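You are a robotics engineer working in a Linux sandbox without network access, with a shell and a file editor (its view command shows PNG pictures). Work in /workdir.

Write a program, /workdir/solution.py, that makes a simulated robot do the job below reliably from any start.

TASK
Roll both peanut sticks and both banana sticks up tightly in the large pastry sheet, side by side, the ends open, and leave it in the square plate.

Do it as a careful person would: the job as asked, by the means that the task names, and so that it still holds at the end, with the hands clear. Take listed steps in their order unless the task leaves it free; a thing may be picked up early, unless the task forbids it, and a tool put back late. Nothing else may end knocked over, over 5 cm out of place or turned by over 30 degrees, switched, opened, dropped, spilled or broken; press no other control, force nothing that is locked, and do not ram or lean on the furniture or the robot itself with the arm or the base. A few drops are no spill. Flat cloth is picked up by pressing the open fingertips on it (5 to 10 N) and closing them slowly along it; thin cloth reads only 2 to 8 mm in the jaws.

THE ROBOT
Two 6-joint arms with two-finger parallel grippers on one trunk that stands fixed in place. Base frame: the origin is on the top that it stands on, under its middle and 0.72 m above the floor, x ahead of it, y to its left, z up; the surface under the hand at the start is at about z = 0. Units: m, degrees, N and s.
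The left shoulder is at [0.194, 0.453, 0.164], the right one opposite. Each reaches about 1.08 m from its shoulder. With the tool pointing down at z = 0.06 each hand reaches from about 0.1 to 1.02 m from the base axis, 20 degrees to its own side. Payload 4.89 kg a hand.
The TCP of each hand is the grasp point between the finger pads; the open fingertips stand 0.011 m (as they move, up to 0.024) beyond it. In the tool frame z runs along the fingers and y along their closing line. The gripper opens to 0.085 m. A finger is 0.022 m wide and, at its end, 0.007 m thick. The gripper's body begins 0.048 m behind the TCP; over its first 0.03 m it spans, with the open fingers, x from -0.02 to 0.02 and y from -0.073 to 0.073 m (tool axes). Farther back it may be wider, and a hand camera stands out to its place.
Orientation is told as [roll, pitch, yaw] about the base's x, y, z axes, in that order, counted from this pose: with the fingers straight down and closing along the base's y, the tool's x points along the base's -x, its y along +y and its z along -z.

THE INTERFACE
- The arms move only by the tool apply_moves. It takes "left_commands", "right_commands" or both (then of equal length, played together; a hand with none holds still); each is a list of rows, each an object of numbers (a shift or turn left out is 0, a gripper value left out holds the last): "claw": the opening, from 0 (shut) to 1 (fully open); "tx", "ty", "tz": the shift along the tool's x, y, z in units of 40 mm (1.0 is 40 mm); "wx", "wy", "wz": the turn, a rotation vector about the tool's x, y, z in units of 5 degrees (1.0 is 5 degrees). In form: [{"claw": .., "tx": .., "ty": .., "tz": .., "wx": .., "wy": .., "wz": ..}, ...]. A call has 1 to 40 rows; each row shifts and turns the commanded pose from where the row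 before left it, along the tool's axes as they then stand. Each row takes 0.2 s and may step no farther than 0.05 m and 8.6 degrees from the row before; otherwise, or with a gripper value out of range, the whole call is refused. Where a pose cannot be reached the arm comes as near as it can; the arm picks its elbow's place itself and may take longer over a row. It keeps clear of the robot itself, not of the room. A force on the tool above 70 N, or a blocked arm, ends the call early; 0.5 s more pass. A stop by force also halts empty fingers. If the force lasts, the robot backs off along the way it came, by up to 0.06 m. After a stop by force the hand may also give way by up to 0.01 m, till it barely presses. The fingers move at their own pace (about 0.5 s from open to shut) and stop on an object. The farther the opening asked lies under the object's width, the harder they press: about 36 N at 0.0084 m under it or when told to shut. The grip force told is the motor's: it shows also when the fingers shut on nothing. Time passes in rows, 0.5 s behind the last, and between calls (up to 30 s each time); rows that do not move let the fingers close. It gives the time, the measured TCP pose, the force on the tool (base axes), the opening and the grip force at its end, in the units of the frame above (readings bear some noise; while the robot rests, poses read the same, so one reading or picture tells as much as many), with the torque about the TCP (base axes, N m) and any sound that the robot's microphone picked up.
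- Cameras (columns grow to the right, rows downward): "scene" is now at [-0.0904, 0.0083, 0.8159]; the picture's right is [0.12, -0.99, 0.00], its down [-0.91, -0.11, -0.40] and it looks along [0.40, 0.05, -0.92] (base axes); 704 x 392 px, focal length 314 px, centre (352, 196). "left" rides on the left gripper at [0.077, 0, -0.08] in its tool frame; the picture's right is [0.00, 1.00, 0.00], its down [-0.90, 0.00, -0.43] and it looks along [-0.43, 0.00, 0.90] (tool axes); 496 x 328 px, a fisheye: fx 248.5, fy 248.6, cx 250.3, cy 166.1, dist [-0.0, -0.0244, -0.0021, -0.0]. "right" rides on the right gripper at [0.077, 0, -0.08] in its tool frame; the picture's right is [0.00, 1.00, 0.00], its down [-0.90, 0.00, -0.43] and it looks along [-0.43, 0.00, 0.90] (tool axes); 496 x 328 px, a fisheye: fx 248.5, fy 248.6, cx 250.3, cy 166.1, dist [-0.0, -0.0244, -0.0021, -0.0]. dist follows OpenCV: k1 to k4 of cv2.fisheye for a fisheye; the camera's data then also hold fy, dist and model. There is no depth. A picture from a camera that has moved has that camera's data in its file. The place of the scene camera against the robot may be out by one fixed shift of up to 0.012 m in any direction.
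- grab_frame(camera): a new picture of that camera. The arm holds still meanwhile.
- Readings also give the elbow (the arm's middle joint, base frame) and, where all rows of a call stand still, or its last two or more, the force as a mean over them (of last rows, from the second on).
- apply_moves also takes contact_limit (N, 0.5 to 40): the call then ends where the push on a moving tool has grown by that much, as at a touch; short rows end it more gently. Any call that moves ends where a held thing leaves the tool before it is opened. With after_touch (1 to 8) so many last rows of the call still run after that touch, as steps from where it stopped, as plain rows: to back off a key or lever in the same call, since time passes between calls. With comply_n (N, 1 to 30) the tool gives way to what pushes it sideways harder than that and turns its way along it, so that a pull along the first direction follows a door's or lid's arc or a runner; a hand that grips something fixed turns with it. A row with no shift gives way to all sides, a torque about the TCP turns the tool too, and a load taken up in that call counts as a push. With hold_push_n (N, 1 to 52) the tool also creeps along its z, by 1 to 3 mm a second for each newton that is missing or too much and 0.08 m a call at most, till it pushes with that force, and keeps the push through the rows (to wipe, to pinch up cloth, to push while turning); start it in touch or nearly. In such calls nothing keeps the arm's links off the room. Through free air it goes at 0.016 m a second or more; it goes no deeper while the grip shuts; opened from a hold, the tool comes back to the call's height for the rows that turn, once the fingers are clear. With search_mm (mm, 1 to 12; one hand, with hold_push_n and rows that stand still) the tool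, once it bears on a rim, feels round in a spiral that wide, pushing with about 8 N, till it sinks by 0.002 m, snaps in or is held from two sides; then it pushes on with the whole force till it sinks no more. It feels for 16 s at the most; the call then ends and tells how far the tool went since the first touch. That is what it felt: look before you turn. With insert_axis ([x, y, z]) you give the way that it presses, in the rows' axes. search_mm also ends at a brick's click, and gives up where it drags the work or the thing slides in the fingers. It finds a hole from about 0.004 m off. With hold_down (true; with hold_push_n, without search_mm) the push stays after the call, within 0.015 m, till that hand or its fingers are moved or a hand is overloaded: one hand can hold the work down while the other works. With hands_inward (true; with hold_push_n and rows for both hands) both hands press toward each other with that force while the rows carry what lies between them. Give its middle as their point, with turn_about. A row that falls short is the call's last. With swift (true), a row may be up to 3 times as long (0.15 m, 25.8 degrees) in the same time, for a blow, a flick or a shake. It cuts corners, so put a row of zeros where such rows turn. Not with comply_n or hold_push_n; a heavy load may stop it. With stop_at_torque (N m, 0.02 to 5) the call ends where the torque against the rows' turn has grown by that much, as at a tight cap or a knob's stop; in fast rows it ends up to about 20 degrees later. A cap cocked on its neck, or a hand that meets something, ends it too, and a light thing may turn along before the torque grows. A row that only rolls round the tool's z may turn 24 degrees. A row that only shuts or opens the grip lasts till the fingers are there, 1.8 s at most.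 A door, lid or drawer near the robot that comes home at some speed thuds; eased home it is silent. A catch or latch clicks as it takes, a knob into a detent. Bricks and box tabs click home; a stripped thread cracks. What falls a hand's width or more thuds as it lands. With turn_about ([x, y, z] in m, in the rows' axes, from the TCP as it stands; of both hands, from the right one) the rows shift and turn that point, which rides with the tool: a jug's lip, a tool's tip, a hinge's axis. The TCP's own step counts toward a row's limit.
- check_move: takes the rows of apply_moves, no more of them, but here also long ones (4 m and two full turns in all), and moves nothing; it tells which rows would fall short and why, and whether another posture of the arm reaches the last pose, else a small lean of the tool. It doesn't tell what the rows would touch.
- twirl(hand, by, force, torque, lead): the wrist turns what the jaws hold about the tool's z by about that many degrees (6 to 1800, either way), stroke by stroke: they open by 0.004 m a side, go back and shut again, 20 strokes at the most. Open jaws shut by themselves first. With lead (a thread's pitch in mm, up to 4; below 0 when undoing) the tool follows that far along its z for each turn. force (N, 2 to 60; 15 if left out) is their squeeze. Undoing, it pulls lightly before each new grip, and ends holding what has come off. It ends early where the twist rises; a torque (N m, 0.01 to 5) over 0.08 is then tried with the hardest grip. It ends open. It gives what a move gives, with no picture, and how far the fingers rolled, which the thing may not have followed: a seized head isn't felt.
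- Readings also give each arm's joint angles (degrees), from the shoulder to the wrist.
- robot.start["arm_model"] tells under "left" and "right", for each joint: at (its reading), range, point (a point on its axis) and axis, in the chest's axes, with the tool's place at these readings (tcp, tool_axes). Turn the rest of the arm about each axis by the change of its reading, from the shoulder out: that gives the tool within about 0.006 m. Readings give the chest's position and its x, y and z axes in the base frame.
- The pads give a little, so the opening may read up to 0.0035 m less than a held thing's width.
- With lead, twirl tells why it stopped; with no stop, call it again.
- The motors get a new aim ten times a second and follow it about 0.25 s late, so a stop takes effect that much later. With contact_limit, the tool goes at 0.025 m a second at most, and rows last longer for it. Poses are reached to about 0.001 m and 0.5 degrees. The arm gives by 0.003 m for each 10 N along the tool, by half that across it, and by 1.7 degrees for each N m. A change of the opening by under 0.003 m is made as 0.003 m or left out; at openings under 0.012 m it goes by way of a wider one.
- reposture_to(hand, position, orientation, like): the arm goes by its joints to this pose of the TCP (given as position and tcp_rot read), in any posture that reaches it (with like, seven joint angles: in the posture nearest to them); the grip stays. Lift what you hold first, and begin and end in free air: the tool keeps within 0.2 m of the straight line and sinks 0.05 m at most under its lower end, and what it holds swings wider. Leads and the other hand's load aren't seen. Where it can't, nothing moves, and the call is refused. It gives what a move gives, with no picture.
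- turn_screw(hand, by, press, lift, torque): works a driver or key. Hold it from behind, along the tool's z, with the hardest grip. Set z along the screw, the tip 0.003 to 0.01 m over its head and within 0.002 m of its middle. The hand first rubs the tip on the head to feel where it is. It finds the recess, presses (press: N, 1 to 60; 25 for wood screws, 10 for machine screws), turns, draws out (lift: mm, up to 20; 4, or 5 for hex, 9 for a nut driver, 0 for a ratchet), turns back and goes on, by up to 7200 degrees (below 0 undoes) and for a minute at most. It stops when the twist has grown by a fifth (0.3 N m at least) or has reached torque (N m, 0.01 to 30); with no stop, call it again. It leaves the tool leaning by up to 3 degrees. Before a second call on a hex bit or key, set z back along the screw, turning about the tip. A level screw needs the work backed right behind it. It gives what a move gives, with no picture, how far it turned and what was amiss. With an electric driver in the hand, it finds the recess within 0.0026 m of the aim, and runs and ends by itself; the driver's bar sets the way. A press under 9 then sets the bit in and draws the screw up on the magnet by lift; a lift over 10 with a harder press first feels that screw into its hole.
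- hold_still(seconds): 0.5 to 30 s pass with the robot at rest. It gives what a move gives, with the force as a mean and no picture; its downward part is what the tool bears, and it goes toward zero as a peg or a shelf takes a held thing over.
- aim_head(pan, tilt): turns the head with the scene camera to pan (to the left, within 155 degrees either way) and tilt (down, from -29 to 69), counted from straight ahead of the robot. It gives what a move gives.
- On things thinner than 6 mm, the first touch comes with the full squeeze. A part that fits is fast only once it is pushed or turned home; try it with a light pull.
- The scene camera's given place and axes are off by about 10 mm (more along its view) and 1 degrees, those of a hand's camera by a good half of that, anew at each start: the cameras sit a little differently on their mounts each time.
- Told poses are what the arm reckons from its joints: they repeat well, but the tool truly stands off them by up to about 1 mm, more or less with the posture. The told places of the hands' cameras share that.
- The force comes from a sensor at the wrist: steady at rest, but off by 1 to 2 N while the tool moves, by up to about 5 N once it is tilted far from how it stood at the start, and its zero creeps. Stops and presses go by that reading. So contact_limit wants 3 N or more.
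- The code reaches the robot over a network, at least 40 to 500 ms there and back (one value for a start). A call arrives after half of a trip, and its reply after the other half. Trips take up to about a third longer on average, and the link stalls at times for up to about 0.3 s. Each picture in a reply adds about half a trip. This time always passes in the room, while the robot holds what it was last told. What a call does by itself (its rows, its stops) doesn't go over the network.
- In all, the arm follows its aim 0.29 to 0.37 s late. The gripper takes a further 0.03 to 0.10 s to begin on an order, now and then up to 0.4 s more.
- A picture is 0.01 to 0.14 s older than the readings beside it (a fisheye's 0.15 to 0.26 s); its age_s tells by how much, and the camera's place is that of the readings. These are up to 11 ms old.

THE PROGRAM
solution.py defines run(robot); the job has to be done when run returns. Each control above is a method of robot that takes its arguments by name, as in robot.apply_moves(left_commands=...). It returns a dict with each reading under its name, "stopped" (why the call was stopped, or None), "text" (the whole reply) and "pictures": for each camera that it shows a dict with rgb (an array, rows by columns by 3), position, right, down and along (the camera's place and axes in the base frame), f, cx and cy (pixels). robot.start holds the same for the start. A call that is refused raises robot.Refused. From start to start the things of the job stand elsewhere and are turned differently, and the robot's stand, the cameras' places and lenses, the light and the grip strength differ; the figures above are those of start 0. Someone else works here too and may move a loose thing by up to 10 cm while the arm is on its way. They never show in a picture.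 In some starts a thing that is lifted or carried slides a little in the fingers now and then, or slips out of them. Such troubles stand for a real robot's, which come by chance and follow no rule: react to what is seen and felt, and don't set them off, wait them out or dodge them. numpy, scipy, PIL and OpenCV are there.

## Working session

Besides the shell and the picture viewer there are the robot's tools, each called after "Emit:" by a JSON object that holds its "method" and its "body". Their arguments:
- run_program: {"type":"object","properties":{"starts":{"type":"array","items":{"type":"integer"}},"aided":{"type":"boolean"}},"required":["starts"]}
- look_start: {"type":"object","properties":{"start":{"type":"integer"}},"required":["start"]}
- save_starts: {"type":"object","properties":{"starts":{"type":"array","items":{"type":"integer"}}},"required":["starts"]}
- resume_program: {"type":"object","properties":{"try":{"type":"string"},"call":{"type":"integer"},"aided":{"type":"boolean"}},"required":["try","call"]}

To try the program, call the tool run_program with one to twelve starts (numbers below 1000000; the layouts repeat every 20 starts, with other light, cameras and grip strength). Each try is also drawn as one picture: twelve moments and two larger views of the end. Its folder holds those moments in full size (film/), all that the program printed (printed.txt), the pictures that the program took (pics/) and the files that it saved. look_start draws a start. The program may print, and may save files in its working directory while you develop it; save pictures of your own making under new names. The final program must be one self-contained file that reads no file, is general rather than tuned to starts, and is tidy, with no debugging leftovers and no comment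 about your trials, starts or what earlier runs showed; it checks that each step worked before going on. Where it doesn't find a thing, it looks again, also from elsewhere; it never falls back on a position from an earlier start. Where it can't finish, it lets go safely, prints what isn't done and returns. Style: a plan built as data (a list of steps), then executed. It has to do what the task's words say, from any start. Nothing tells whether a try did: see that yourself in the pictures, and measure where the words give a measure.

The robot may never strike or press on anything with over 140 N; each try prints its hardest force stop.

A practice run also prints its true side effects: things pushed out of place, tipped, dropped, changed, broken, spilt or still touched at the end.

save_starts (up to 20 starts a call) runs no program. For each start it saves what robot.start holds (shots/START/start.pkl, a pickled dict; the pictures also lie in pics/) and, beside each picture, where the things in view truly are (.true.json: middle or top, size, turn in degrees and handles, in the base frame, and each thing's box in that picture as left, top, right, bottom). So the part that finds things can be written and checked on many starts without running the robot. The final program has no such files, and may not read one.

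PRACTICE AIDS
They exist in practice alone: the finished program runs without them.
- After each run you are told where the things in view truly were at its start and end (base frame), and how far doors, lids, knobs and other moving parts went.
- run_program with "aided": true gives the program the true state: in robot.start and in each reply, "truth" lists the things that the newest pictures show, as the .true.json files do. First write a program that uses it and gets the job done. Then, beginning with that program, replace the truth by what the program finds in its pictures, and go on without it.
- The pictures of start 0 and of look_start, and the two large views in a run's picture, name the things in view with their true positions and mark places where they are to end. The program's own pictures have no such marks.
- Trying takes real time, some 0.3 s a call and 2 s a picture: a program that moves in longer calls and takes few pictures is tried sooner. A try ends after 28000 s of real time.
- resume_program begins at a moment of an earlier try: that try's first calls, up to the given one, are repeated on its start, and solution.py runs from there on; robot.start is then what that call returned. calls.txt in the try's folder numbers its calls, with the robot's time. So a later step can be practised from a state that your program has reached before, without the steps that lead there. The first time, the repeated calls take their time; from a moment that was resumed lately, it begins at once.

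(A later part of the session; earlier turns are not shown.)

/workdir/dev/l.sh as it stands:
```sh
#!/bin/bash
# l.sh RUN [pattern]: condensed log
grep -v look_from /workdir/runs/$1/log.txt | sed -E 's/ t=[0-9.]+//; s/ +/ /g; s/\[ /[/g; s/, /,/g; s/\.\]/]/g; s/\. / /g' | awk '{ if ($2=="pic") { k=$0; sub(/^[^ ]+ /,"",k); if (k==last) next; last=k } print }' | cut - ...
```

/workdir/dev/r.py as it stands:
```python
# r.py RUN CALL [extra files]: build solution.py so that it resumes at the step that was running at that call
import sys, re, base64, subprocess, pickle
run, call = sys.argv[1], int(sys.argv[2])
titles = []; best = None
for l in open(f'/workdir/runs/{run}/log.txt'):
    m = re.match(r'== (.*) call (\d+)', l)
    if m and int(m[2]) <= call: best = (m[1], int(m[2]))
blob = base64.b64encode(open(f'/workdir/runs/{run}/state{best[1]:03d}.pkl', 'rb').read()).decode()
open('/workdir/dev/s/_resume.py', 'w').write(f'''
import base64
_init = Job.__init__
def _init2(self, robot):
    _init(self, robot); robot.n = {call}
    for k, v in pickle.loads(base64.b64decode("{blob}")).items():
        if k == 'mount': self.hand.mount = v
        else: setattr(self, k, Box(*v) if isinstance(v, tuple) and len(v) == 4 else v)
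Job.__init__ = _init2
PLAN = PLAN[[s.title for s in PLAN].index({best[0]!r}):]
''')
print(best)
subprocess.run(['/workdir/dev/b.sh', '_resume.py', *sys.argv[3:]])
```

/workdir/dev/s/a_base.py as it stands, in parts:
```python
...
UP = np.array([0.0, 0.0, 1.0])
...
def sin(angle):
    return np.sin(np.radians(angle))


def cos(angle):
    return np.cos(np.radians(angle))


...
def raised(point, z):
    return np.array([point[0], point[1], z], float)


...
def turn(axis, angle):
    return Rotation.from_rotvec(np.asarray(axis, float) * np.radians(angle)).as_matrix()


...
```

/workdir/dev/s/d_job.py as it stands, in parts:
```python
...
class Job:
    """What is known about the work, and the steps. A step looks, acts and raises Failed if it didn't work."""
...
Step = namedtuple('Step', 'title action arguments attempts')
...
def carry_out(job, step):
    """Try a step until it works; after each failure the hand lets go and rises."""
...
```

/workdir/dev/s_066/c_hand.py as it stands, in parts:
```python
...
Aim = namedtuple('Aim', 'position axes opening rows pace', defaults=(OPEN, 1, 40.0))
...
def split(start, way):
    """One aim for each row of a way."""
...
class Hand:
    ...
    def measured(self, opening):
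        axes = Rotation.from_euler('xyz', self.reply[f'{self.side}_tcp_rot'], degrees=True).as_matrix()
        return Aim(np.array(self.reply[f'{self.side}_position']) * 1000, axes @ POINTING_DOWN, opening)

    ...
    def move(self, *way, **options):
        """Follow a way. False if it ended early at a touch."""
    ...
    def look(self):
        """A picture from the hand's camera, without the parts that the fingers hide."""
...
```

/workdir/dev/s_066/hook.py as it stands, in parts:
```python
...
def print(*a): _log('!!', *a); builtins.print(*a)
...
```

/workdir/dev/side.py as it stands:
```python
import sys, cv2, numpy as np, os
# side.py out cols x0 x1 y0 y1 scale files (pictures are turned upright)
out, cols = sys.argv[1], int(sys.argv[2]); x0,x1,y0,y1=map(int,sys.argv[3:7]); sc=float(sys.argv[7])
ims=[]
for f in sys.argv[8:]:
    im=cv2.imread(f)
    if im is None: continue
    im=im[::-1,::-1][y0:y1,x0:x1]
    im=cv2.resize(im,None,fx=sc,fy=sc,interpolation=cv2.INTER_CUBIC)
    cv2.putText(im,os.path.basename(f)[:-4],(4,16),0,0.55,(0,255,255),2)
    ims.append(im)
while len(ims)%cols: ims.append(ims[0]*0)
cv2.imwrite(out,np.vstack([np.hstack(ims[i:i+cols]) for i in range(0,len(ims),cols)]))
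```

```bash
cd /workdir; dev/l.sh 070_start606 230 | head -70;  python3 dev/side.py /tmp/a.png 4 80 420 60 328 1.4 $(ls runs/070_start606/v*.png | head -12)
```

```text
== turn the sheet round call 49
[52] pic [[314,61,32],[201,93,21],[168,-99,7],[293,-110,8]] p[243 294 12]y0 p[243 253 12]y0 b[243 212 12]y0 b[243 171 12]y0
 seen the sheet [B(243.8,4.6,8 y-8.1 202.5x198.9) B(240.6,-14.1,8 y82.5 181.3x121.6) False]
[53] smooth_sheet l7 p=[246.8 29.5 27.9] r=[0.0,0.0,-7.4] F=[-1.1,0.7,5.2] w=60.5 g=0.7 
[54] smooth_sheet l8 p=[247.1 34 24.3] r=[-0.3,-0.1,-7.4] F=[-1.6,-3.3,5.6] w=72.4 g=1.6 
[55] smooth_sheet l3 p=[247.1 35.6 62.8] r=[0.4,0.1,-7.4] F=[0.2,0.4,-0.3] w=72.0 g=0.2 
[58] pic [[316,67,28],[200,97,18],[168,-97,8],[293,-110,8]] p[243 294 12]y0 p[243 253 12]y0 b[243 212 12]y0 b[243 171 12]y0
 seen the sheet [B(243.7,4.9,8 y-8.1 202.5x198.9) B(241.4,-10.0,8 y82.6 187.3x121.8) False]
== lay the peanut sticks on the sheet call 58
 seen a peanut stick [B(243.5,252.7,4 y0.3 90.8x13.1) B(243.5,293.2,4 y0.1 90.8x13.0)]
[63] shift_sticks l4 p=[242.5 273.6 48.6] r=[0.0,19.9,0.1] F=[-0.1,-1.6,0.3] w=66.0 g=0.1 
[64] descend l5 p=[242.2 273.1 26.2] r=[0.0,19.8,0.1] F=[0.0,-1.7,0.4] w=66.0 g=0.0 
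[65] shift_sticks l8 p=[244.2 273.2 31 ] r=[0.2,20.0,0.1] F=[-0.3,-1.3,0.1] w=34.5 g=0.1 
[66] squeeze l2 p=[244.3 273 31.9] r=[0.2,20.0,0.1] F=[-0.1,-1.6,-0.3] w=32.4 g=3.7 
[67] try_lift l2 p=[244.4 273.2 39.8] r=[0.2,20.0,0.1] F=[-0.7,-1.2,-0.3] w=32.4 g=3.9 
[68] shift_sticks l10 p=[243.5 0.6 76.7] r=[0.3,20.0,-7.3] F=[-0.4,-1.1,-0.7] w=32.4 g=3.4 
[69] descend l8 p=[243.7 1.2 37.4] r=[0.1,20.2,-7.4] F=[0.1,-1.6,-0.4] w=32.4 g=3.1 
[70] shift_sticks l7 p=[243.9 1.5 85.8] r=[0.1,20.1,-7.4] F=[-0.4,-1.7,-0.1] w=38.4 g=0.0 
[73] pic [[316,68,27],[200,97,18],[168,-97,8],[293,-110,8]] p[243 10 17]y-7 p[241 -7 17]y-7 b[243 211 12]y0 b[243 170 12]y0
 seen a peanut stick [B(243.6,9.1,9 y-7.4 92.3x15.6) B(241.2,-6.4,9 y-7.6 92.5x15.7)]
== lay the banana sticks on them call 73
 seen a banana stick [B(242.5,170.8,4 y-0.5 90.7x14.4) B(243.0,211.1,4 y0.3 91.8x14.6)]
[78] shift_sticks l5 p=[241.6 191.7 48.3] r=[0.1,20.1,0.0] F=[0.2,-1.8,0.2] w=66.0 g=0.1 
[79] descend l5 p=[241.6 191.6 26 ] r=[0.0,20.0,0.0] F=[-0.1,-1.8,0.9] w=66.0 g=0.0 
[80] shift_sticks l8 p=[243.1 191.6 31.6] r=[0.0,19.9,0.0] F=[-0.1,-2.1,0.2] w=34.8 g=0.0 
[81] squeeze l2 p=[243.1 191.7 32.5] r=[0.0,19.9,0.0] F=[-0.3,-2.0,-0.1] w=31.2 g=4.8 
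[82] try_lift l2 p=[243 191.8 39.6] r=[0.0,19.9,0.0] F=[0.2,-1.9,-0.4] w=31.2 g=5.3 
[83] shift_sticks l9 p=[243.4 0.6 93 ] r=[0.6,20.2,-7.5] F=[-0.1,-1.5,0.0] w=31.2 g=5.0 
[84] descend l8 p=[243.7 1.2 53.6] r=[0.3,20.2,-7.4] F=[0.6,-1.6,-0.4] w=31.2 g=5.4 
[85] shift_sticks l7 p=[243.3 1.2 102.5] r=[0.3,20.1,-7.4] F=[-0.3,-1.6,-0.3] w=37.6 g=0.0 
[88] pic [[316,68,27],[200,97,18],[168,-97,8],[293,-110,8]] p[243 10 17]y-7 p[241 -7 17]y-7 b[244 9 33]y-8 b[242 -7 33]y-8
 seen a banana stick [B(243.3,9.3,25 y-7.9 92.7x16.3) B(241.0,-7.0,25 y-8.0 92.1x16.4)]
== press the sticks together call 88
[89] press_pile l2 p=[243.1 1.2 72.5] r=[0.3,0.1,-7.6] F=[-0.7,0.7,0.7] w=45.2 g=0.1 
[90] descend l8 p=[243.4 0.9 33.8] r=[0.3,0.1,-7.6] F=[-0.6,0.2,0.5] w=45.2 g=0.1 
[91] press_pile l2 p=[243.3 1.2 34.8] r=[0.2,0.1,-7.6] F=[-0.4,0.0,0.7] w=35.2 g=0.0 
[92] press_pile l3 p=[243.3 1.2 34.8] r=[0.2,0.1,-7.6] F=[-0.1,0.1,1.2] w=32.4 g=3.9 
[93] press_pile l7 p=[243.1 1.4 82.9] r=[0.2,0.1,-7.6] F=[-0.4,-0.3,0.4] w=39.3 g=0.1 
== wind the inner flap round the sticks call 93
[96] pic [[316,68,27],[200,97,18],[168,-97,8],[293,-110,8]] p[243 9 17]y-8 p[241 -7 17]y-8 b[244 9 33]y-8 b[242 -7 33]y-8
 seen the sheet's end 78.68
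[97] pinch_lip l11 p=[253.7 79.1 36.1] r=[0.3,0.2,-7.6] F=[-0.5,-0.3,0.3] w=0.0 g=44.9 
!! Could not wind the inner flap round the sticks: the jaws did not get the sheet.
[98] let_go l7 p=[253 79.6 109.7] r=[0.3,0.2,-7.5] F=[-0.3,0.1,0.5] w=8.5 g=0.1 
[101] pic [[314,73,24],[201,97,15],[168,-97,8],[293,-110,8]] p[243 10 17]y-8 p[241 -7 17]y-7 b[244 9 33]y-8 b[242 -7 33]y-8
 seen the sheet's end 78.12
[102] pinch_lip l11 p=[253.3 78.5 34.9] r=[-0.3,-0.1,-7.5] F=[0.1,0.2,1.0] w=0.4 g=44.8 
!! Could not wind the inner flap round the sticks: the jaws did not get the sheet.
[103] let_go l8 p=[252.7 78.9 110.3] r=[-0.3,-0.1,-7.5] F=[-0.2,-0.3,-0.3] w=8.8 g=0.0 
[106] pic [[314,73,23],[201,97,17],[168,-97,8],[293,-110,8]] p[243 10 17]y-8 p[241 -7 17]y-7 b[244 9 33]y-8 b[242 -7 33]y-8
 seen the sheet's end 77.91
[107] pluck l6 p=[251.6 63.5 32.2] r=[-4.2,0.0,-7.5] F=[-0.1,-0.1,0.9] w=40.0 g=0.1 
[108] pluck l4 p=[249.4 51.5 32.1] r=[-4.2,0.0,-7.5] F=[0.7,0.2,0.3] w=40.0 g=0.0 
[109] pluck l8 p=[250.7 59.2 33.8] r=[-0.1,0.0,-7.5] F=[-0.5,-0.7,0.5] w=2.0 g=44.7 
[111] wind l15 p=[241.5 -11.1 61.6] r=[60.1,0.0,-7.7] F=[-1.0,1.8,-0.6] w=2.0 g=44.8 
[112] wind l12 p=[242.9 0.2 99.2] r=[0.0,-0.4,-7.4] F=[-0.4,-0.1,0.5] w=14.4 g=0.1 
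[115] pic [[263,-37,24],[185,6,48],[164,-89,8],[288,-107,8]] p[242 5 18]y-9/45 p[237 -27 17]y-9/91 b[241 -11 25]y-9/43 b[235 -57 18]y-8/135
 seen the pastry [88.60 22.68 0.20]
== wind the outer flap round them call 115
 seen the sheet's end 100.84
[119] press_pile l3 p=[242.9 0.8 71.6] r=[-0.1,-0.3,-7.4] F=[-0.9,-0.7,1.0] w=44.9 g=0.1 
[120] descend l8 p=[243 0.5 46.6] r=[0.1,-0.2,-7.4] F=[-0.9,0.2,0.2] w=44.9 g=0.1 stopped in row 7 (left hand): the force on the tool changed by as much as was asked; the commanded pose now li
!! Could not wind the outer flap round them: something is in the way of the fingers.
[121] let_go l7 p=[243.1 1.6 110.2] r=[0.0,-0.3,-7.4] F=[-0.7,0.5,0.3] w=52.8 g=0.0 
[124] pic [[258,-23,27],[187,27,51],[164,-89,8],[288,-107,8]] p[244 12 17]y-8 p[241 -12 17]y-10/90 b[243 0 29]y-9/45 b[235 -57 18]y-8/135
 seen the sheet's end 100.58
[125] press_pile l3 p=[242.4 1 72 ] r=[-0.3,0.3,-7.4] F=[-0.1,0.2,0.6] w=44.9 g=0.1 
[126] descend l8 p=[242.6 0.5 33.9] r=[-0.1,0.3,-7.4] F=[-0.2,0.2,1.3] w=44.9 g=0.0 
[127] press_pile l2 p=[243.1 1.7 34.6] r=[0.1,-0.4,-7.4] F=[-0.2,0.4,0.6] w=36.0 g=0.4 
[128] press_pile l3 p=[243.1 1.5 35.1] r=[0.1,-0.4,-7.5] F=[-0.6,-0.9,2.1] w=33.1 g=10.5 
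```

View /tmp/a.png

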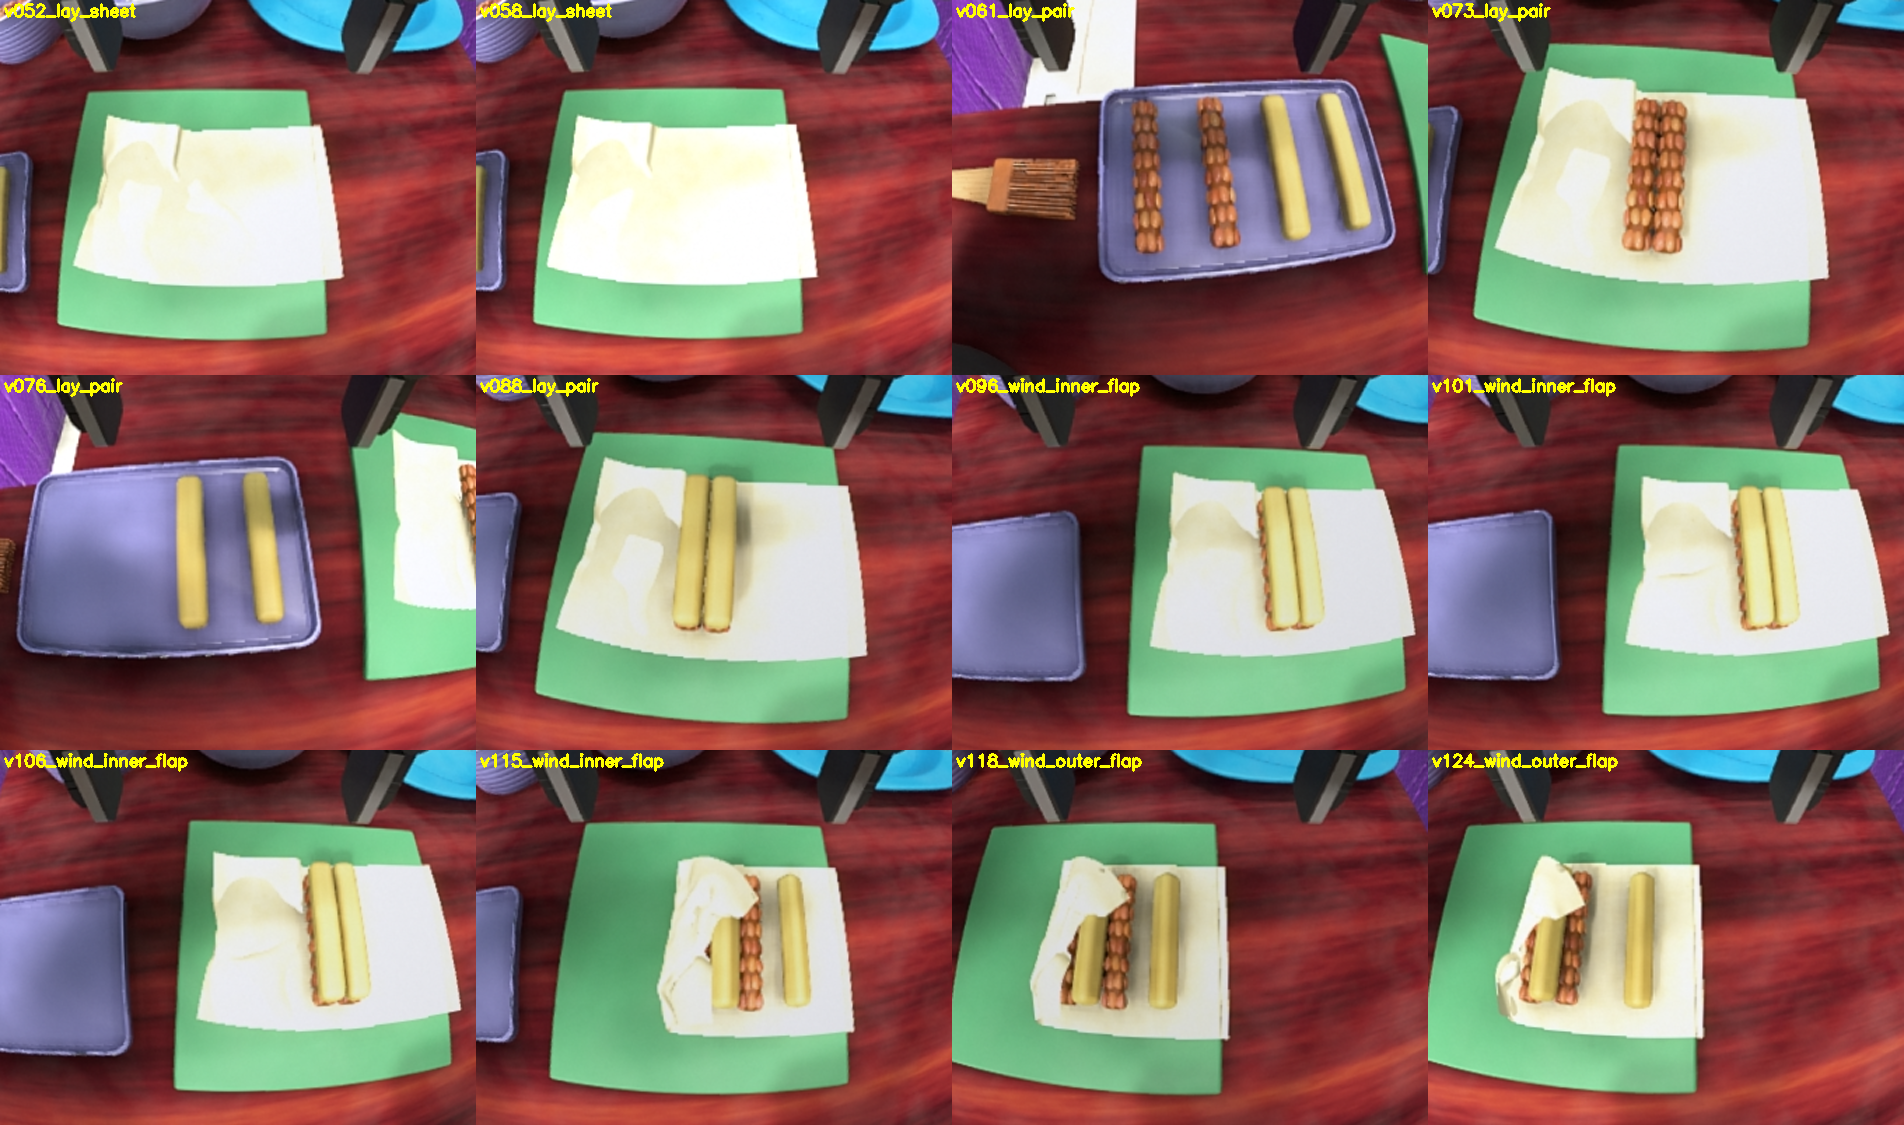

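```bash
cd /workdir && cat > dev/s/x5.py <<'E'
def _probe(job):
    hand = job.hand; hand.aim = hand.measured(50)
    job.robot.aim_head(pan=0, tilt=66)
    start = hand.aim
    for k in range(1, 10):
        hand.move(Aim(raised(start.position, hand.aim.position[2]), turn(UP, -191.3 * k / 9) @ start.axes, 50, 2, 3.0), hold_push_n=6)
        hand.look()
_run = lambda robot: carry_out(Job(robot), Step('probe', _probe, (), 1))
E
dev/l.sh 066_start612 150 | sed -n '/turn the sheet/,/lay the peanut/p' | head -5; python3 dev/r.py 066_start612 41 x5.py
```

```text
== turn the sheet round call 37
 seen the spread sheet [B(268.7,2.1,8 y-0.8 204.6x199.7) B(269.8,-5.3,8 y274.1 190.6x122.9) True]
[41] drag_sheet l7 p=[270 -10 29.8] r=[0.0,-0.4,4.2] F=[-0.7,0.8,6.0] w=50.6 g=0.9 
[42] drag_sheet l24 p=[270 -10.4 29.8] r=[0.1,0.0,173.3] F=[-0.8,0.5,6.6] w=50.6 g=0.9 
[43] drag_sheet l3 p=[269.1 -8.9 67.1] r=[0.1,0.1,172.5] F=[0.5,-0.3,-0.5] w=49.9 g=0.1 
1279 ../../solution.py
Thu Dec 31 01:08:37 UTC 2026
('turn the sheet round', 37)
```

Emit:
{"method": "resume_program", "body": {"try": "066_start612", "call": 41, "aided": true}}

```text
start 612: the program ran to its end; ended at 77 s after 19 calls; force stops 0; side effects: big wrapper is still touched; picture: runs/071_start612/film.png
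truly, at the start (base frame, m): plate top [0.485, -0.203, 0.004], turned 90.0 degrees; large pastry sheet middle [0.269, 0.002, 0.008], its own corners [[0.171, 0.066, 0.008], [0.169, -0.059, 0.008], [0.367, -0.062, 0.008], [0.369, 0.063, 0.008]], 100% lying open; peanut stick middle [0.243, 0.294, 0.012], turned 0.0 degrees; peanut stick middle [0.243, 0.253, 0.012], turned 0.0 degrees; banana stick middle [0.243, 0.212, 0.012], turned 0.0 degrees; banana stick middle [0.243, 0.171, 0.012], turned 0.0 degrees; wide bowl middle [0.462, 0.023, 0.041], turned 90.0 degrees; pastry wrapper middle [0.483, 0.01, 0.011], its own corners [[0.51, -0.009, 0.022], [0.496, 0.035, 0.009], [0.455, 0.027, 0.008], [0.466, -0.011, 0.01]], 100% lying open; pastry wrapper middle [0.462, 0.014, 0.01], its own corners [[0.491, 0.004, 0.012], [0.475, 0.04, 0.008], [0.436, 0.027, 0.006], [0.453, -0.016, 0.01]], 100% lying open; pastry wrapper middle [0.469, 0.016, 0.01], its own corners [[0.505, 0.012, 0.014], [0.477, 0.047, 0.006], [0.435, 0.021, 0.006], [0.457, -0.016, 0.01]], 100% lying open; pastry wrapper middle [0.466, 0.003, 0.009], its own corners [[0.494, -0.014, 0.015], [0.487, 0.025, 0.008], [0.439, 0.019, 0.005], [0.443, -0.019, 0.01]], 100% lying open; pastry wrapper middle [0.48, 0.016, 0.009], its own corners [[0.514, -0.002, 0.023], [0.493, 0.041, 0.008], [0.448, 0.034, 0.006], [0.462, -0.008, 0.008]], 100% lying open; pastry wrapper middle [0.462, 0.018, 0.009], its own corners [[0.487, 0.001, 0.011], [0.484, 0.044, 0.006], [0.439, 0.032, 0.006], [0.437, -0.007, 0.006]], 100% lying open; pastry wrapper middle [0.475, -0.001, 0.008], its own corners [[0.499, -0.017, 0.019], [0.501, 0.021, 0.006], [0.445, 0.015, 0.005], [0.454, -0.022, 0.01]], 100% lying open; pastry wrapper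 middle [0.484, 0.023, 0.008], its own corners [[0.517, 0.007, 0.022], [0.499, 0.046, 0.011], [0.452, 0.038, 0.006], [0.464, -0.001, 0.008]], 100% lying open; pastry wrapper middle [0.498, 0.038, 0.01], its own corners [[0.517, 0.018, 0.02], [0.508, 0.061, 0.027], [0.481, 0.057, 0.004], [0.481, 0.012, 0.004]], 93% lying open
truly, at the end (base frame, m): plate top [0.485, -0.203, 0.004], turned 90.0 degrees; large pastry sheet middle [0.271, -0.012, 0.009], its own corners [[0.332, 0.076, 0.029], [0.215, 0.085, 0.024], [0.207, -0.109, 0.008], [0.332, -0.112, 0.007]], 97% lying open; peanut stick middle [0.243, 0.294, 0.012], turned 0.0 degrees; peanut stick middle [0.243, 0.253, 0.012], turned 0.0 degrees; banana stick middle [0.243, 0.212, 0.012], turned 0.0 degrees; banana stick middle [0.243, 0.171, 0.012], turned 0.0 degrees; rolling board middle [0.269, 0.002, 0.004], turned -91.0 degrees; wide bowl middle [0.462, 0.023, 0.041], turned 90.0 degrees; pastry wrapper middle [0.498, 0.038, 0.01], its own corners [[0.517, 0.018, 0.02], [0.508, 0.061, 0.027], [0.481, 0.057, 0.004], [0.481, 0.012, 0.004]], 93% lying open; filling tray middle [0.243, 0.232, 0.006], turned -90.0 degrees; ribbed bowl middle [0.47, 0.179, 0.041], turned 90.0 degrees; square plate middle [0.485, -0.203, 0.018], turned 90.0 degrees; peanut roll middle [0.519, -0.167, 0.009], turned 123.0 degrees; peanut roll middle [0.526, -0.156, 0.009], turned 123.0 degrees; peanut roll middle [0.536, -0.149, 0.009], turned 123.0 degrees; peanut roll middle [0.544, -0.143, 0.011], turned 126.0 degrees
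```

```bash
cd /workdir; dev/l.sh 071_start612 130 | head -70;  python3 dev/side.py /tmp/a.png 3 0 496 0 328 1.3 $(ls runs/071_start612/v*.png | head -12)
```

```text
== probe call 41
[43] _probe l3 p=[269.4 -10.3 29.7] r=[-0.1,-0.1,-16.8] F=[-1.1,-1.1,6.0] w=50.6 g=0.8 
[44] pic [[188,-78,29],[298,-117,24],[358,67,8],[238,103,8]] p[243 294 12]y0 p[243 253 12]y0 b[243 212 12]y0 b[243 171 12]y0
[45] _probe l3 p=[270.3 -10.2 29.7] r=[-0.1,-0.4,-38.1] F=[-1.0,0.0,5.5] w=50.6 g=0.7 
[46] pic [[171,-46,29],[261,-120,24],[380,33,8],[280,107,8]] p[243 294 12]y0 p[243 253 12]y0 b[243 212 12]y0 b[243 171 12]y0
[47] _probe l3 p=[270.7 -11 29.8] r=[0.0,-0.7,-59.9] F=[-0.2,-2.4,5.2] w=50.6 g=0.7 
[48] pic [[165,-9,29],[223,-110,24],[388,-8,8],[319,97,8]] p[243 294 12]y0 p[243 253 12]y0 b[243 212 12]y0 b[243 171 12]y0
[49] _probe l3 p=[269.7 -9.6 29.6] r=[-0.1,-0.3,-80.7] F=[-0.9,-0.2,8.5] w=50.9 g=1.3 
[50] pic [[170,29,29],[190,-86,24],[380,-47,8],[353,75,8]] p[243 294 12]y0 p[243 253 12]y0 b[243 212 12]y0 b[243 171 12]y0
[51] _probe l3 p=[269.7 -9.9 29.7] r=[0.0,-0.3,-102.3] F=[0.2,-1.6,5.4] w=50.6 g=0.7 
[52] pic [[192,63,29],[168,-51,24],[359,-85,8],[378,38,8]] p[243 294 12]y0 p[243 253 12]y0 b[243 212 12]y0 b[243 171 12]y0
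[53] _probe l3 p=[269.4 -10 29.7] r=[0.0,-0.5,-123.2] F=[-0.7,-1.5,6.1] w=50.6 g=0.6 
[54] pic [[221,85,29],[160,-13,24],[327,-112,8],[388,-2,7]] p[243 294 12]y0 p[243 253 12]y0 b[243 212 12]y0 b[243 171 12]y0
[55] _probe l3 p=[270.1 -10 29.7] r=[0.0,-0.2,-144.4] F=[-0.6,-1.2,5.7] w=50.6 g=0.8 
[56] pic [[259,96,29],[166,25,24],[288,-125,3],[383,-44,8]] p[243 294 12]y0 p[243 253 12]y0 b[243 212 12]y0 b[243 171 12]y0
[57] _probe l3 p=[270 -9.9 29.7] r=[0.0,-0.4,-166.0] F=[-0.8,1.0,5.8] w=50.6 g=1.2 
[58] pic [[297,93,29],[185,60,24],[245,-123,2],[363,-83,8]] p[243 294 12]y0 p[243 253 12]y0 b[243 212 12]y0 b[243 171 12]y0
[59] _probe l3 p=[269.9 -10.6 29.8] r=[0.0,-0.3,173.2] F=[-1.4,0.6,8.1] w=50.6 g=1.0 
[60] pic [[332,76,29],[215,85,24],[207,-109,8],[332,-112,7]] p[243 294 12]y0 p[243 253 12]y0 b[243 212 12]y0 b[243 171 12]y0
```

View /tmp/a.png

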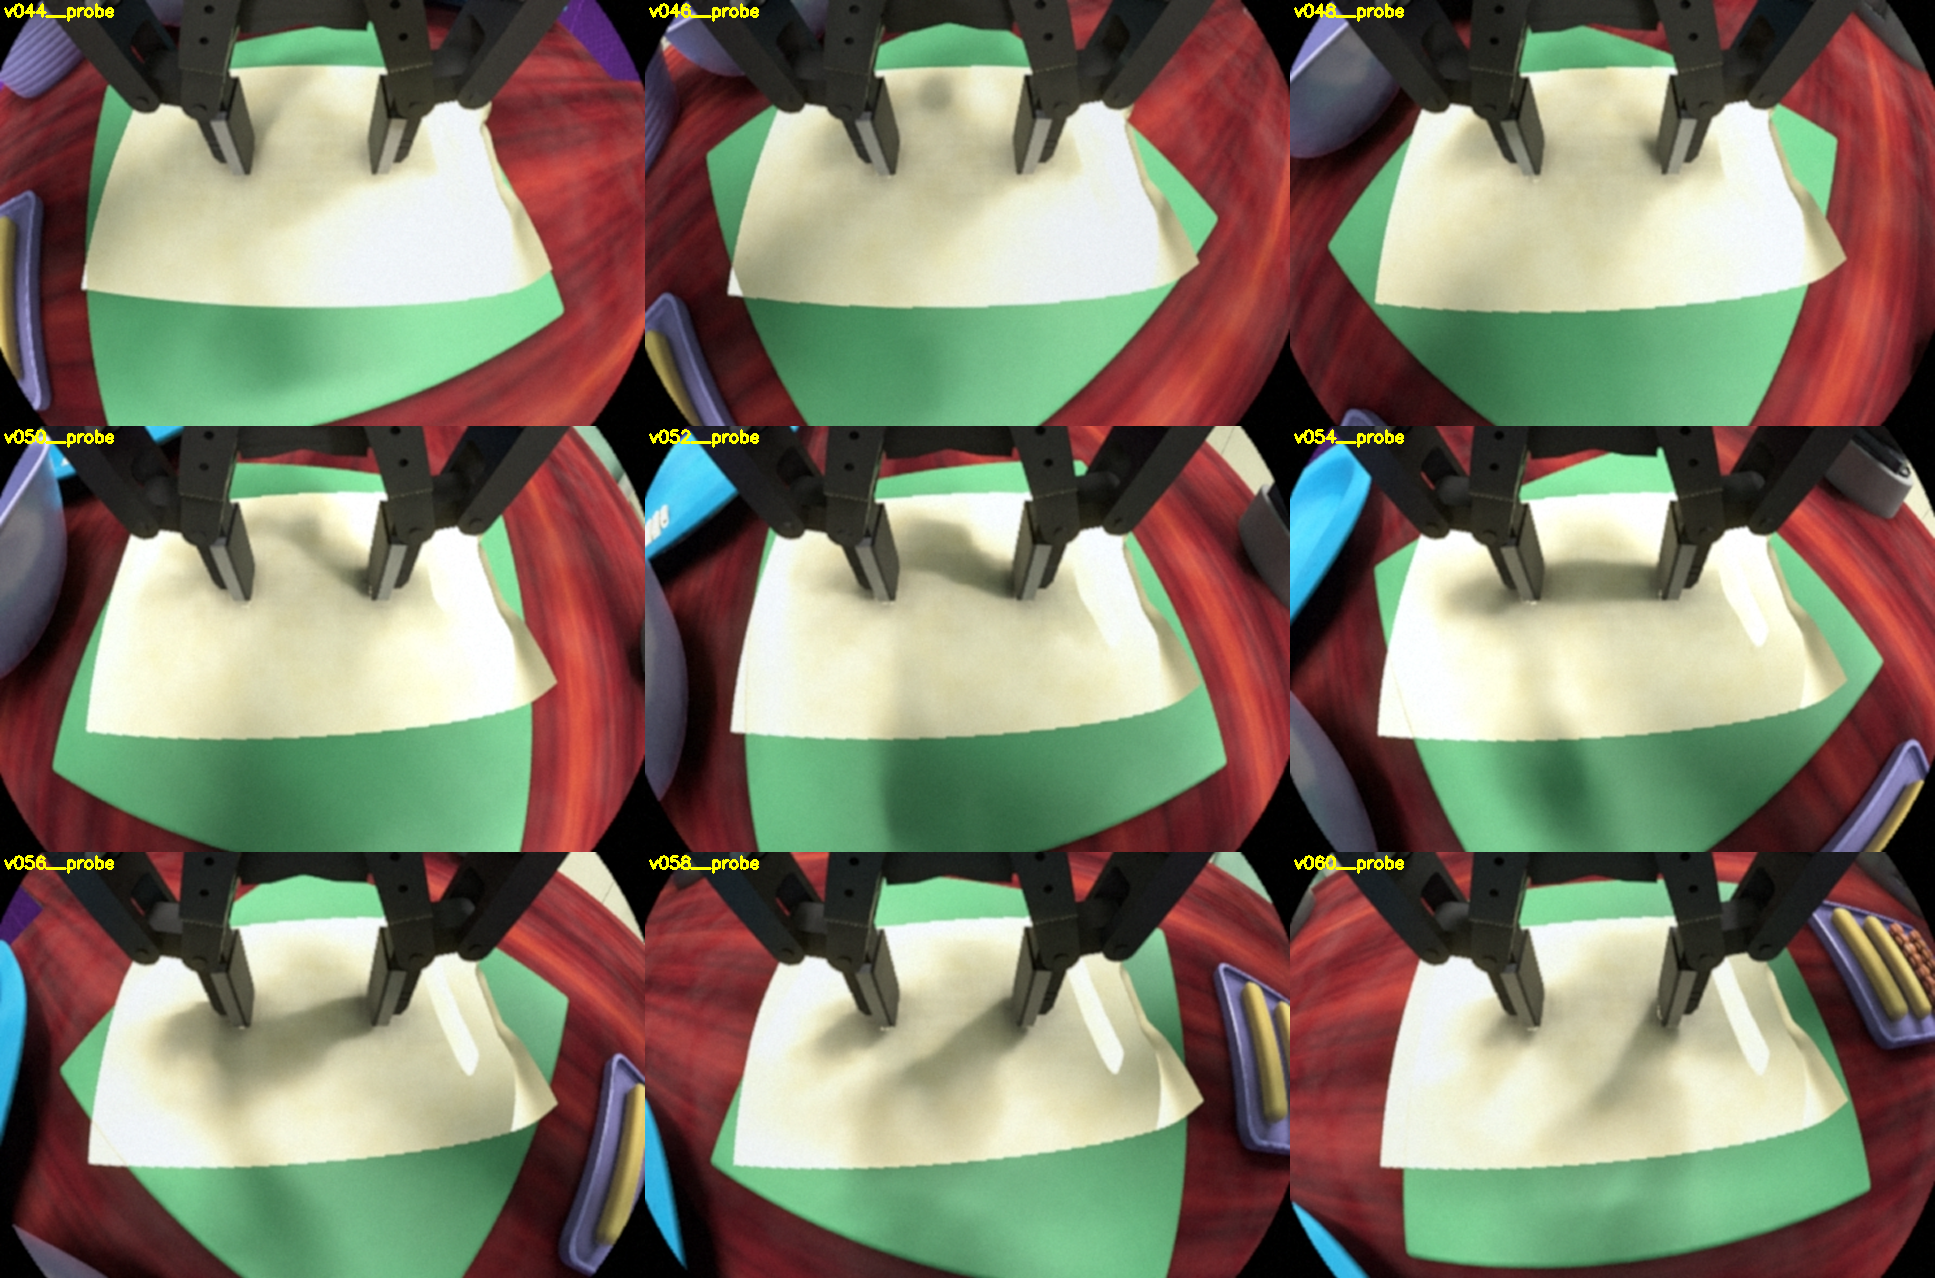

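```bash
cd /workdir && cat > dev/turns.py <<'E'
import sys,re,numpy as np
for r in sys.argv[1:]:
    try: t=open(r+'/log.txt').read()
    except: continue
    t=t[t.find('== lay the sheet'):t.find('== lay the peanut')]
    o=[]; moves=[]
    for l in t.split('\n'):
        if l.startswith('== crimp'): o.append('||')
        m=re.match(r'\[\d+\] (drag_sheet|slide_sheet|pull_sheet|smooth_sheet) .* p=\[(.*?)\] r=\[(.*?)\]',l)
        if m: moves.append((np.array(m[2].split(),float),float(m[3].split(',')[2])))
        m=re.match(r'\s+seen the (?:spread )?sheet \[B\(([-\d.]+),([-\d.]+),\d+ y([-\d.]+) [\d.]+x([\d.]+)\) B\(([-\d.]+),([-\d.]+),\d+ y([-\d.]+) ([\d.]+)x',l)
        if m:
            bx,by,byaw,bw,x,y,yaw,L=map(float,m.groups())
            a=np.radians(byaw); d=np.array([x-bx,y-by]); al=d@[np.cos(a),np.sin(a)]; ac=d@[-np.sin(a),np.cos(a)]
            e=(yaw-byaw)%180-90
            if moves:
                sh=np.linalg.norm((moves[1][0]-moves[0][0])[:2]); an=(moves[1][1]-moves[0][1]+270)%360-270
                o.append(f'<{sh:.0f}mm,{an:.0f}°>'); moves=[]
            o.append(f'e{e:.0f} x{al:.0f} oh{-ac+L/2-bw/2:.0f} L{L:.0f}')
    print(r[5:].replace('_start','_'),' '.join(o))
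E
python3 dev/turns.py runs/046_* runs/050_* runs/053_* runs/066_* runs/067_*
```

```text
046_15 e-90 x-0 oh3 L206 <1mm,-264°> e-0 x1 oh11 L197 || e0 x1 oh4 L190 e0 x1 oh4 L190 <0mm,-186°> e12 x-0 oh13 L188 <2mm,-14°> e-0 x-0 oh12 L189
046_301 e-90 x0 oh4 L207 <1mm,-264°> e3 x1 oh13 L197 || e4 x1 oh5 L190 e4 x1 oh5 L190 <0mm,-190°> e12 x10 oh13 L185 <7mm,-14°> e4 x5 oh13 L186 <3mm,-5°> e1 x2 oh13 L186
046_305 e90 x-0 oh3 L205 <1mm,-264°> e4 x1 oh12 L197 || e4 x1 oh3 L189 e4 x1 oh3 L189 <0mm,-190°> e-1 x2 oh12 L189
046_306 e90 x1 oh5 L208 <1mm,-264°> e5 x3 oh14 L198 || e5 x3 oh5 L190 e5 x3 oh6 L190 <1mm,-191°> e2 x5 oh13 L191
046_309 e-90 x-0 oh4 L207 <1mm,-264°> e-1 x4 oh12 L198 || e-1 x4 oh4 L190 e-1 x4 oh4 L190 <1mm,-186°> e13 x7 oh14 L192 <6mm,-16°> e-2 x0 oh12 L191
046_310 e-90 x1 oh4 L207 <1mm,-264°> e1 x0 oh13 L196 || e2 x-0 oh1 L184 e2 x0 oh1 L184 <1mm,-188°> e0 x3 oh13 L186
046_312 e90 x3 oh3 L204 <1mm,-264°> e-12 x-7 oh12 L196 <7mm,13°> e0 x-0 oh12 L196 || e1 x-0 oh5 L189 e0 x-0 oh5 L189 <0mm,-186°> e6 x2 oh13 L186 <2mm,-6°> e-0 x0 oh12 L187
046_4 e90 x0 oh3 L206 <1mm,-264°> e-1 x0 oh13 L197 || e-0 x1 oh5 L189 e-0 x1 oh5 L189 <0mm,-186°> e13 x4 oh16 L189 <5mm,-16°> e-0 x1 oh12 L189
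050_402 e-90 x-0 oh4 L206 <1mm,-264°> e4 x0 oh11 L198 || e4 x0 oh3 L190 e4 x0 oh3 L190 <0mm,-190°> e2 x1 oh15 L188 <3mm,-3°> e0 x0 oh8 L179 <2mm,0°> e0 x-0 oh10 L181
050_408 e-90 x0 oh3 L205 <1mm,-264°> e0 x1 oh11 L197 || e1 x2 oh2 L188 e1 x2 oh2 L188 <1mm,-187°> e9 x3 oh12 L188 <3mm,-10°> e0 x0 oh12 L188
050_416 e90 x0 oh3 L207 <1mm,-264°> e3 x1 oh12 L197 || e3 x1 oh1 L186 e3 x1 oh1 L186 <1mm,-189°> e13 x9 oh10 L180 <7mm,-15°> e-1 x2 oh12 L181
050_417 e90 x-0 oh3 L206 <0mm,-264°> e-2 x1 oh11 L198 || e-2 x1 oh2 L190 e-2 x1 oh2 L190 <0mm,-184°> e15 x5 oh14 L191 <5mm,-18°> e-1 x-1 oh11 L190
050_422 e-90 x1 oh3 L205 <0mm,-264°> e-7 x2 oh13 L197 || e-7 x3 oh6 L190 e-7 x3 oh5 L190 <1mm,-180°> e15 x3 oh13 L191 <3mm,-18°> e0 x0 oh11 L190
050_435 e-90 x-0 oh4 L207 <1mm,-264°> e5 x3 oh14 L198 || e5 x2 oh5 L190 e5 x2 oh5 L189 <0mm,-191°> e2 x-3 oh14 L189
053_500 e90 x-0 oh4 L208 <0mm,-264°> e4 x2 oh13 L199 || e4 x2 oh3 L191 e4 x2 oh3 L191 <0mm,-190°> e16 x7 oh14 L189 <6mm,-19°> e1 x-0 oh12 L188
053_501 e90 x0 oh4 L207 <0mm,-264°> e3 x-0 oh12 L199 || e3 x-0 oh3 L190 e4 x-0 oh3 L190 <0mm,-190°> e10 x2 oh14 L190 <3mm,-12°> e-0 x0 oh12 L190
053_503 e-90 x0 oh4 L208 <0mm,-264°> e-0 x2 oh14 L200 <1mm,0°> e-0 x2 oh14 L199 || e-0 x3 oh8 L194 e0 x3 oh9 L194 <0mm,-187°> e12 x2 oh17 L194 <4mm,-15°> e1 x1 oh14 L193
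053_504 e-90 x1 oh1 L202 <1mm,-264°> e-6 x-0 oh12 L197 || e-6 x0 oh2 L187 e-5 x0 oh2 L187 <1mm,-181°> e14 x8 oh14 L186 <7mm,-17°> e0 x1 oh11 L186
053_505 e90 x-0 oh3 L205 <1mm,-264°> e2 x-0 oh13 L196 || e2 x-0 oh3 L188 e2 x-0 oh3 L188 <0mm,-188°> e2 x4 oh13 L188
053_507 e-90 x-0 oh4 L206 <0mm,-264°> e4 x1 oh12 L197 || e4 x1 oh4 L189 e4 x1 oh5 L190 <0mm,-190°> e14 x6 oh13 L187 <4mm,-17°> e1 x2 oh12 L187
053_508 e90 x0 oh3 L206 <1mm,-263°> e-17 x3 oh10 L198 <3mm,20°> e-0 x1 oh11 L198 || e0 x1 oh1 L189 e0 x1 oh1 L189 <0mm,-186°> e29 x2 oh12 L190 <1mm,-35°> e2 x-2 oh9 L189
053_509 e-90 x-1 oh3 L206 <1mm,-264°> e1 x2 oh11 L198 || e1 x1 oh3 L189 e2 x2 oh2 L190 <0mm,-187°> e1 x0 oh9 L189
053_510 e-90 x-0 oh3 L204 <1mm,-264°> e5 x0 oh12 L196 || e5 x-0 oh3 L188 e5 x-0 oh3 L187 <0mm,-191°> e9 x8 oh10 L185 <6mm,-10°> e6 x6 oh11 L185 <4mm,-6°> e0 x2 oh11 L185
053_511 e90 x-0 oh3 L206 <1mm,-264°> e1 x1 oh12 L198 || e2 x1 oh3 L189 e2 x2 oh4 L190 <1mm,-187°> e1 x1 oh11 L190
053_513 e90 x1 oh2 L202 <0mm,-264°> e5 x2 oh13 L198 || e5 x1 oh4 L189 e5 x1 oh5 L190 <1mm,-191°> e3 x3 oh13 L190
053_514 e90 x-0 oh2 L203 <0mm,-264°> e-13 x3 oh12 L198 <2mm,15°> e-2 x2 oh12 L198 || e-1 x2 oh3 L188 e-2 x2 oh3 L188 <1mm,-185°> e24 x6 oh12 L193 <4mm,-28°> e1 x0 oh11 L194
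066_500 e90 x-0 oh4 L207 <1mm,-264°> e-8 x6 oh12 L198 <4mm,9°> e-1 x2 oh12 L198 || e-0 x2 oh2 L187 e-0 x2 oh2 L188 <1mm,-186°> e24 x17 oh12 L185 <12mm,-29°> e-2 x1 oh10 L186
066_503 e-90 x0 oh4 L208 <0mm,-264°> e0 x1 oh15 L200 <1mm,0°> e0 x1 oh14 L200 <1mm,0°> e0 x1 oh14 L200 || e0 x1 oh10 L196 e1 x2 oh3 L189 e1 x2 oh3 L189 <0mm,-187°> e-1 x2 oh15 L188 <2mm,-0°> e-1 x3 oh14 L189
066_511 e90 x0 oh3 L206 <1mm,-264°> e1 x2 oh12 L198 || e2 x3 oh1 L188 e2 x3 oh1 L188 <2mm,-188°> e8 x8 oh10 L187 <5mm,-10°> e2 x3 oh10 L187
066_514 e90 x-1 oh2 L204 <0mm,-264°> e1 x0 oh13 L199 || e2 x-0 oh4 L189 e2 x0 oh3 L189 <1mm,-188°> e3 x5 oh13 L190
066_602 e-90 x0 oh4 L206 <1mm,-264°> e0 x0 oh11 L198 || e0 x1 oh4 L190 e1 x0 oh4 L190 <1mm,-187°> e14 x10 oh14 L188 <8mm,-17°> e-1 x1 oh11 L186
066_606 e-90 x0 oh3 L206 <0mm,-264°> e1 x-0 oh12 L196 || e2 x-0 oh5 L190 e2 x-0 oh5 L190 <1mm,-188°> e26 x21 oh2 L180 <20mm,-30°> e0 x-1 oh10 L182
066_612 e90 x1 oh5 L210 <1mm,-264°> e4 x1 oh12 L198 || e5 x1 oh2 L190 e5 x1 oh3 L191 <0mm,-191°> e12 x10 oh10 L176 <7mm,-14°> e-0 x2 oh11 L177
066_615 e90 x-0 oh3 L205 <0mm,-264°> e4 x0 oh12 L197 || e4 x-0 oh3 L189 e4 x-0 oh3 L189 <1mm,-190°> e17 x2 oh12 L188 <1mm,-20°> e1 x-0 oh12 L189
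066_616 e-90 x0 oh4 L208 <2mm,-264°> e-6 x-4 oh12 L197 <4mm,8°> e-1 x-0 oh12 L197 || e0 x0 oh3 L188 e0 x0 oh3 L188 <0mm,-187°> e17 x15 oh10 L184 <12mm,-21°> e-1 x2 oh11 L184
066_617 e90 x-0 oh3 L204 <1mm,-264°> e-4 x-4 oh10 L196 || e-4 x-4 oh3 L188 e-4 x-4 oh3 L188 <0mm,-182°> e2 x1 oh12 L187
066_618 e-90 x-1 oh2 L204 <0mm,-264°> e4 x-1 oh10 L197 || e4 x-1 oh1 L188 e4 x-1 oh1 L188 <1mm,-190°> e14 x6 oh13 L187 <5mm,-17°> e2 x2 oh12 L187
066_619 e-90 x-0 oh1 L202 <1mm,-264°> e1 x-1 oh10 L197 || e1 x-1 oh1 L188 e1 x-1 oh1 L188 <0mm,-188°> e6 x4 oh11 L188 <4mm,-7°> e-0 x-0 oh11 L188
067_500 e90 x-0 oh4 L209 e3 x1 oh14 L200 || e3 x0 oh2 L194 e3 x0 oh2 L194 e3 x0 oh2 L193 e4 x-0 oh3 L192 e3 x1 oh4 L190 e3 x1 oh6 L189 e3 x1 oh8 L189 e3 x1 oh-10 L171 e3 x1 oh-10 L171 e12 x-1 oh15 L176 e2 x-1 oh12 L176
067_511 e-90 x0 oh3 L206 e3 x2 oh12 L197 || e3 x2 oh2 L189 e3 x2 oh2 L189 e10 x8 oh11 L185 e0 x2 oh11 L185
067_514 e-90 x-1 oh2 L204 e2 x2 oh12 L198 || e2 x2 oh4 L190 e2 x2 oh4 L190 e2 x6 oh14 L189 e2 x6 oh14 L189
067_606 e90 x0 oh4 L206 e-0 x-1 oh11 L196 || e0 x-0 oh1 L185 e0 x-0 oh1 L186 e34 x7 oh12 L189 e1 x-1 oh10 L188
067_612 e-90 x1 oh5 L210 e5 x2 oh14 L198 || e6 x2 oh6 L192 e6 x2 oh6 L192 e5 x3 oh12 L191 e0 x0 oh12 L191
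067_617 e90 x-0 oh3 L205 e3 x-0 oh11 L197 || e3 x-0 oh4 L190 e3 x0 oh4 L190 e-0 x1 oh13 L188
```

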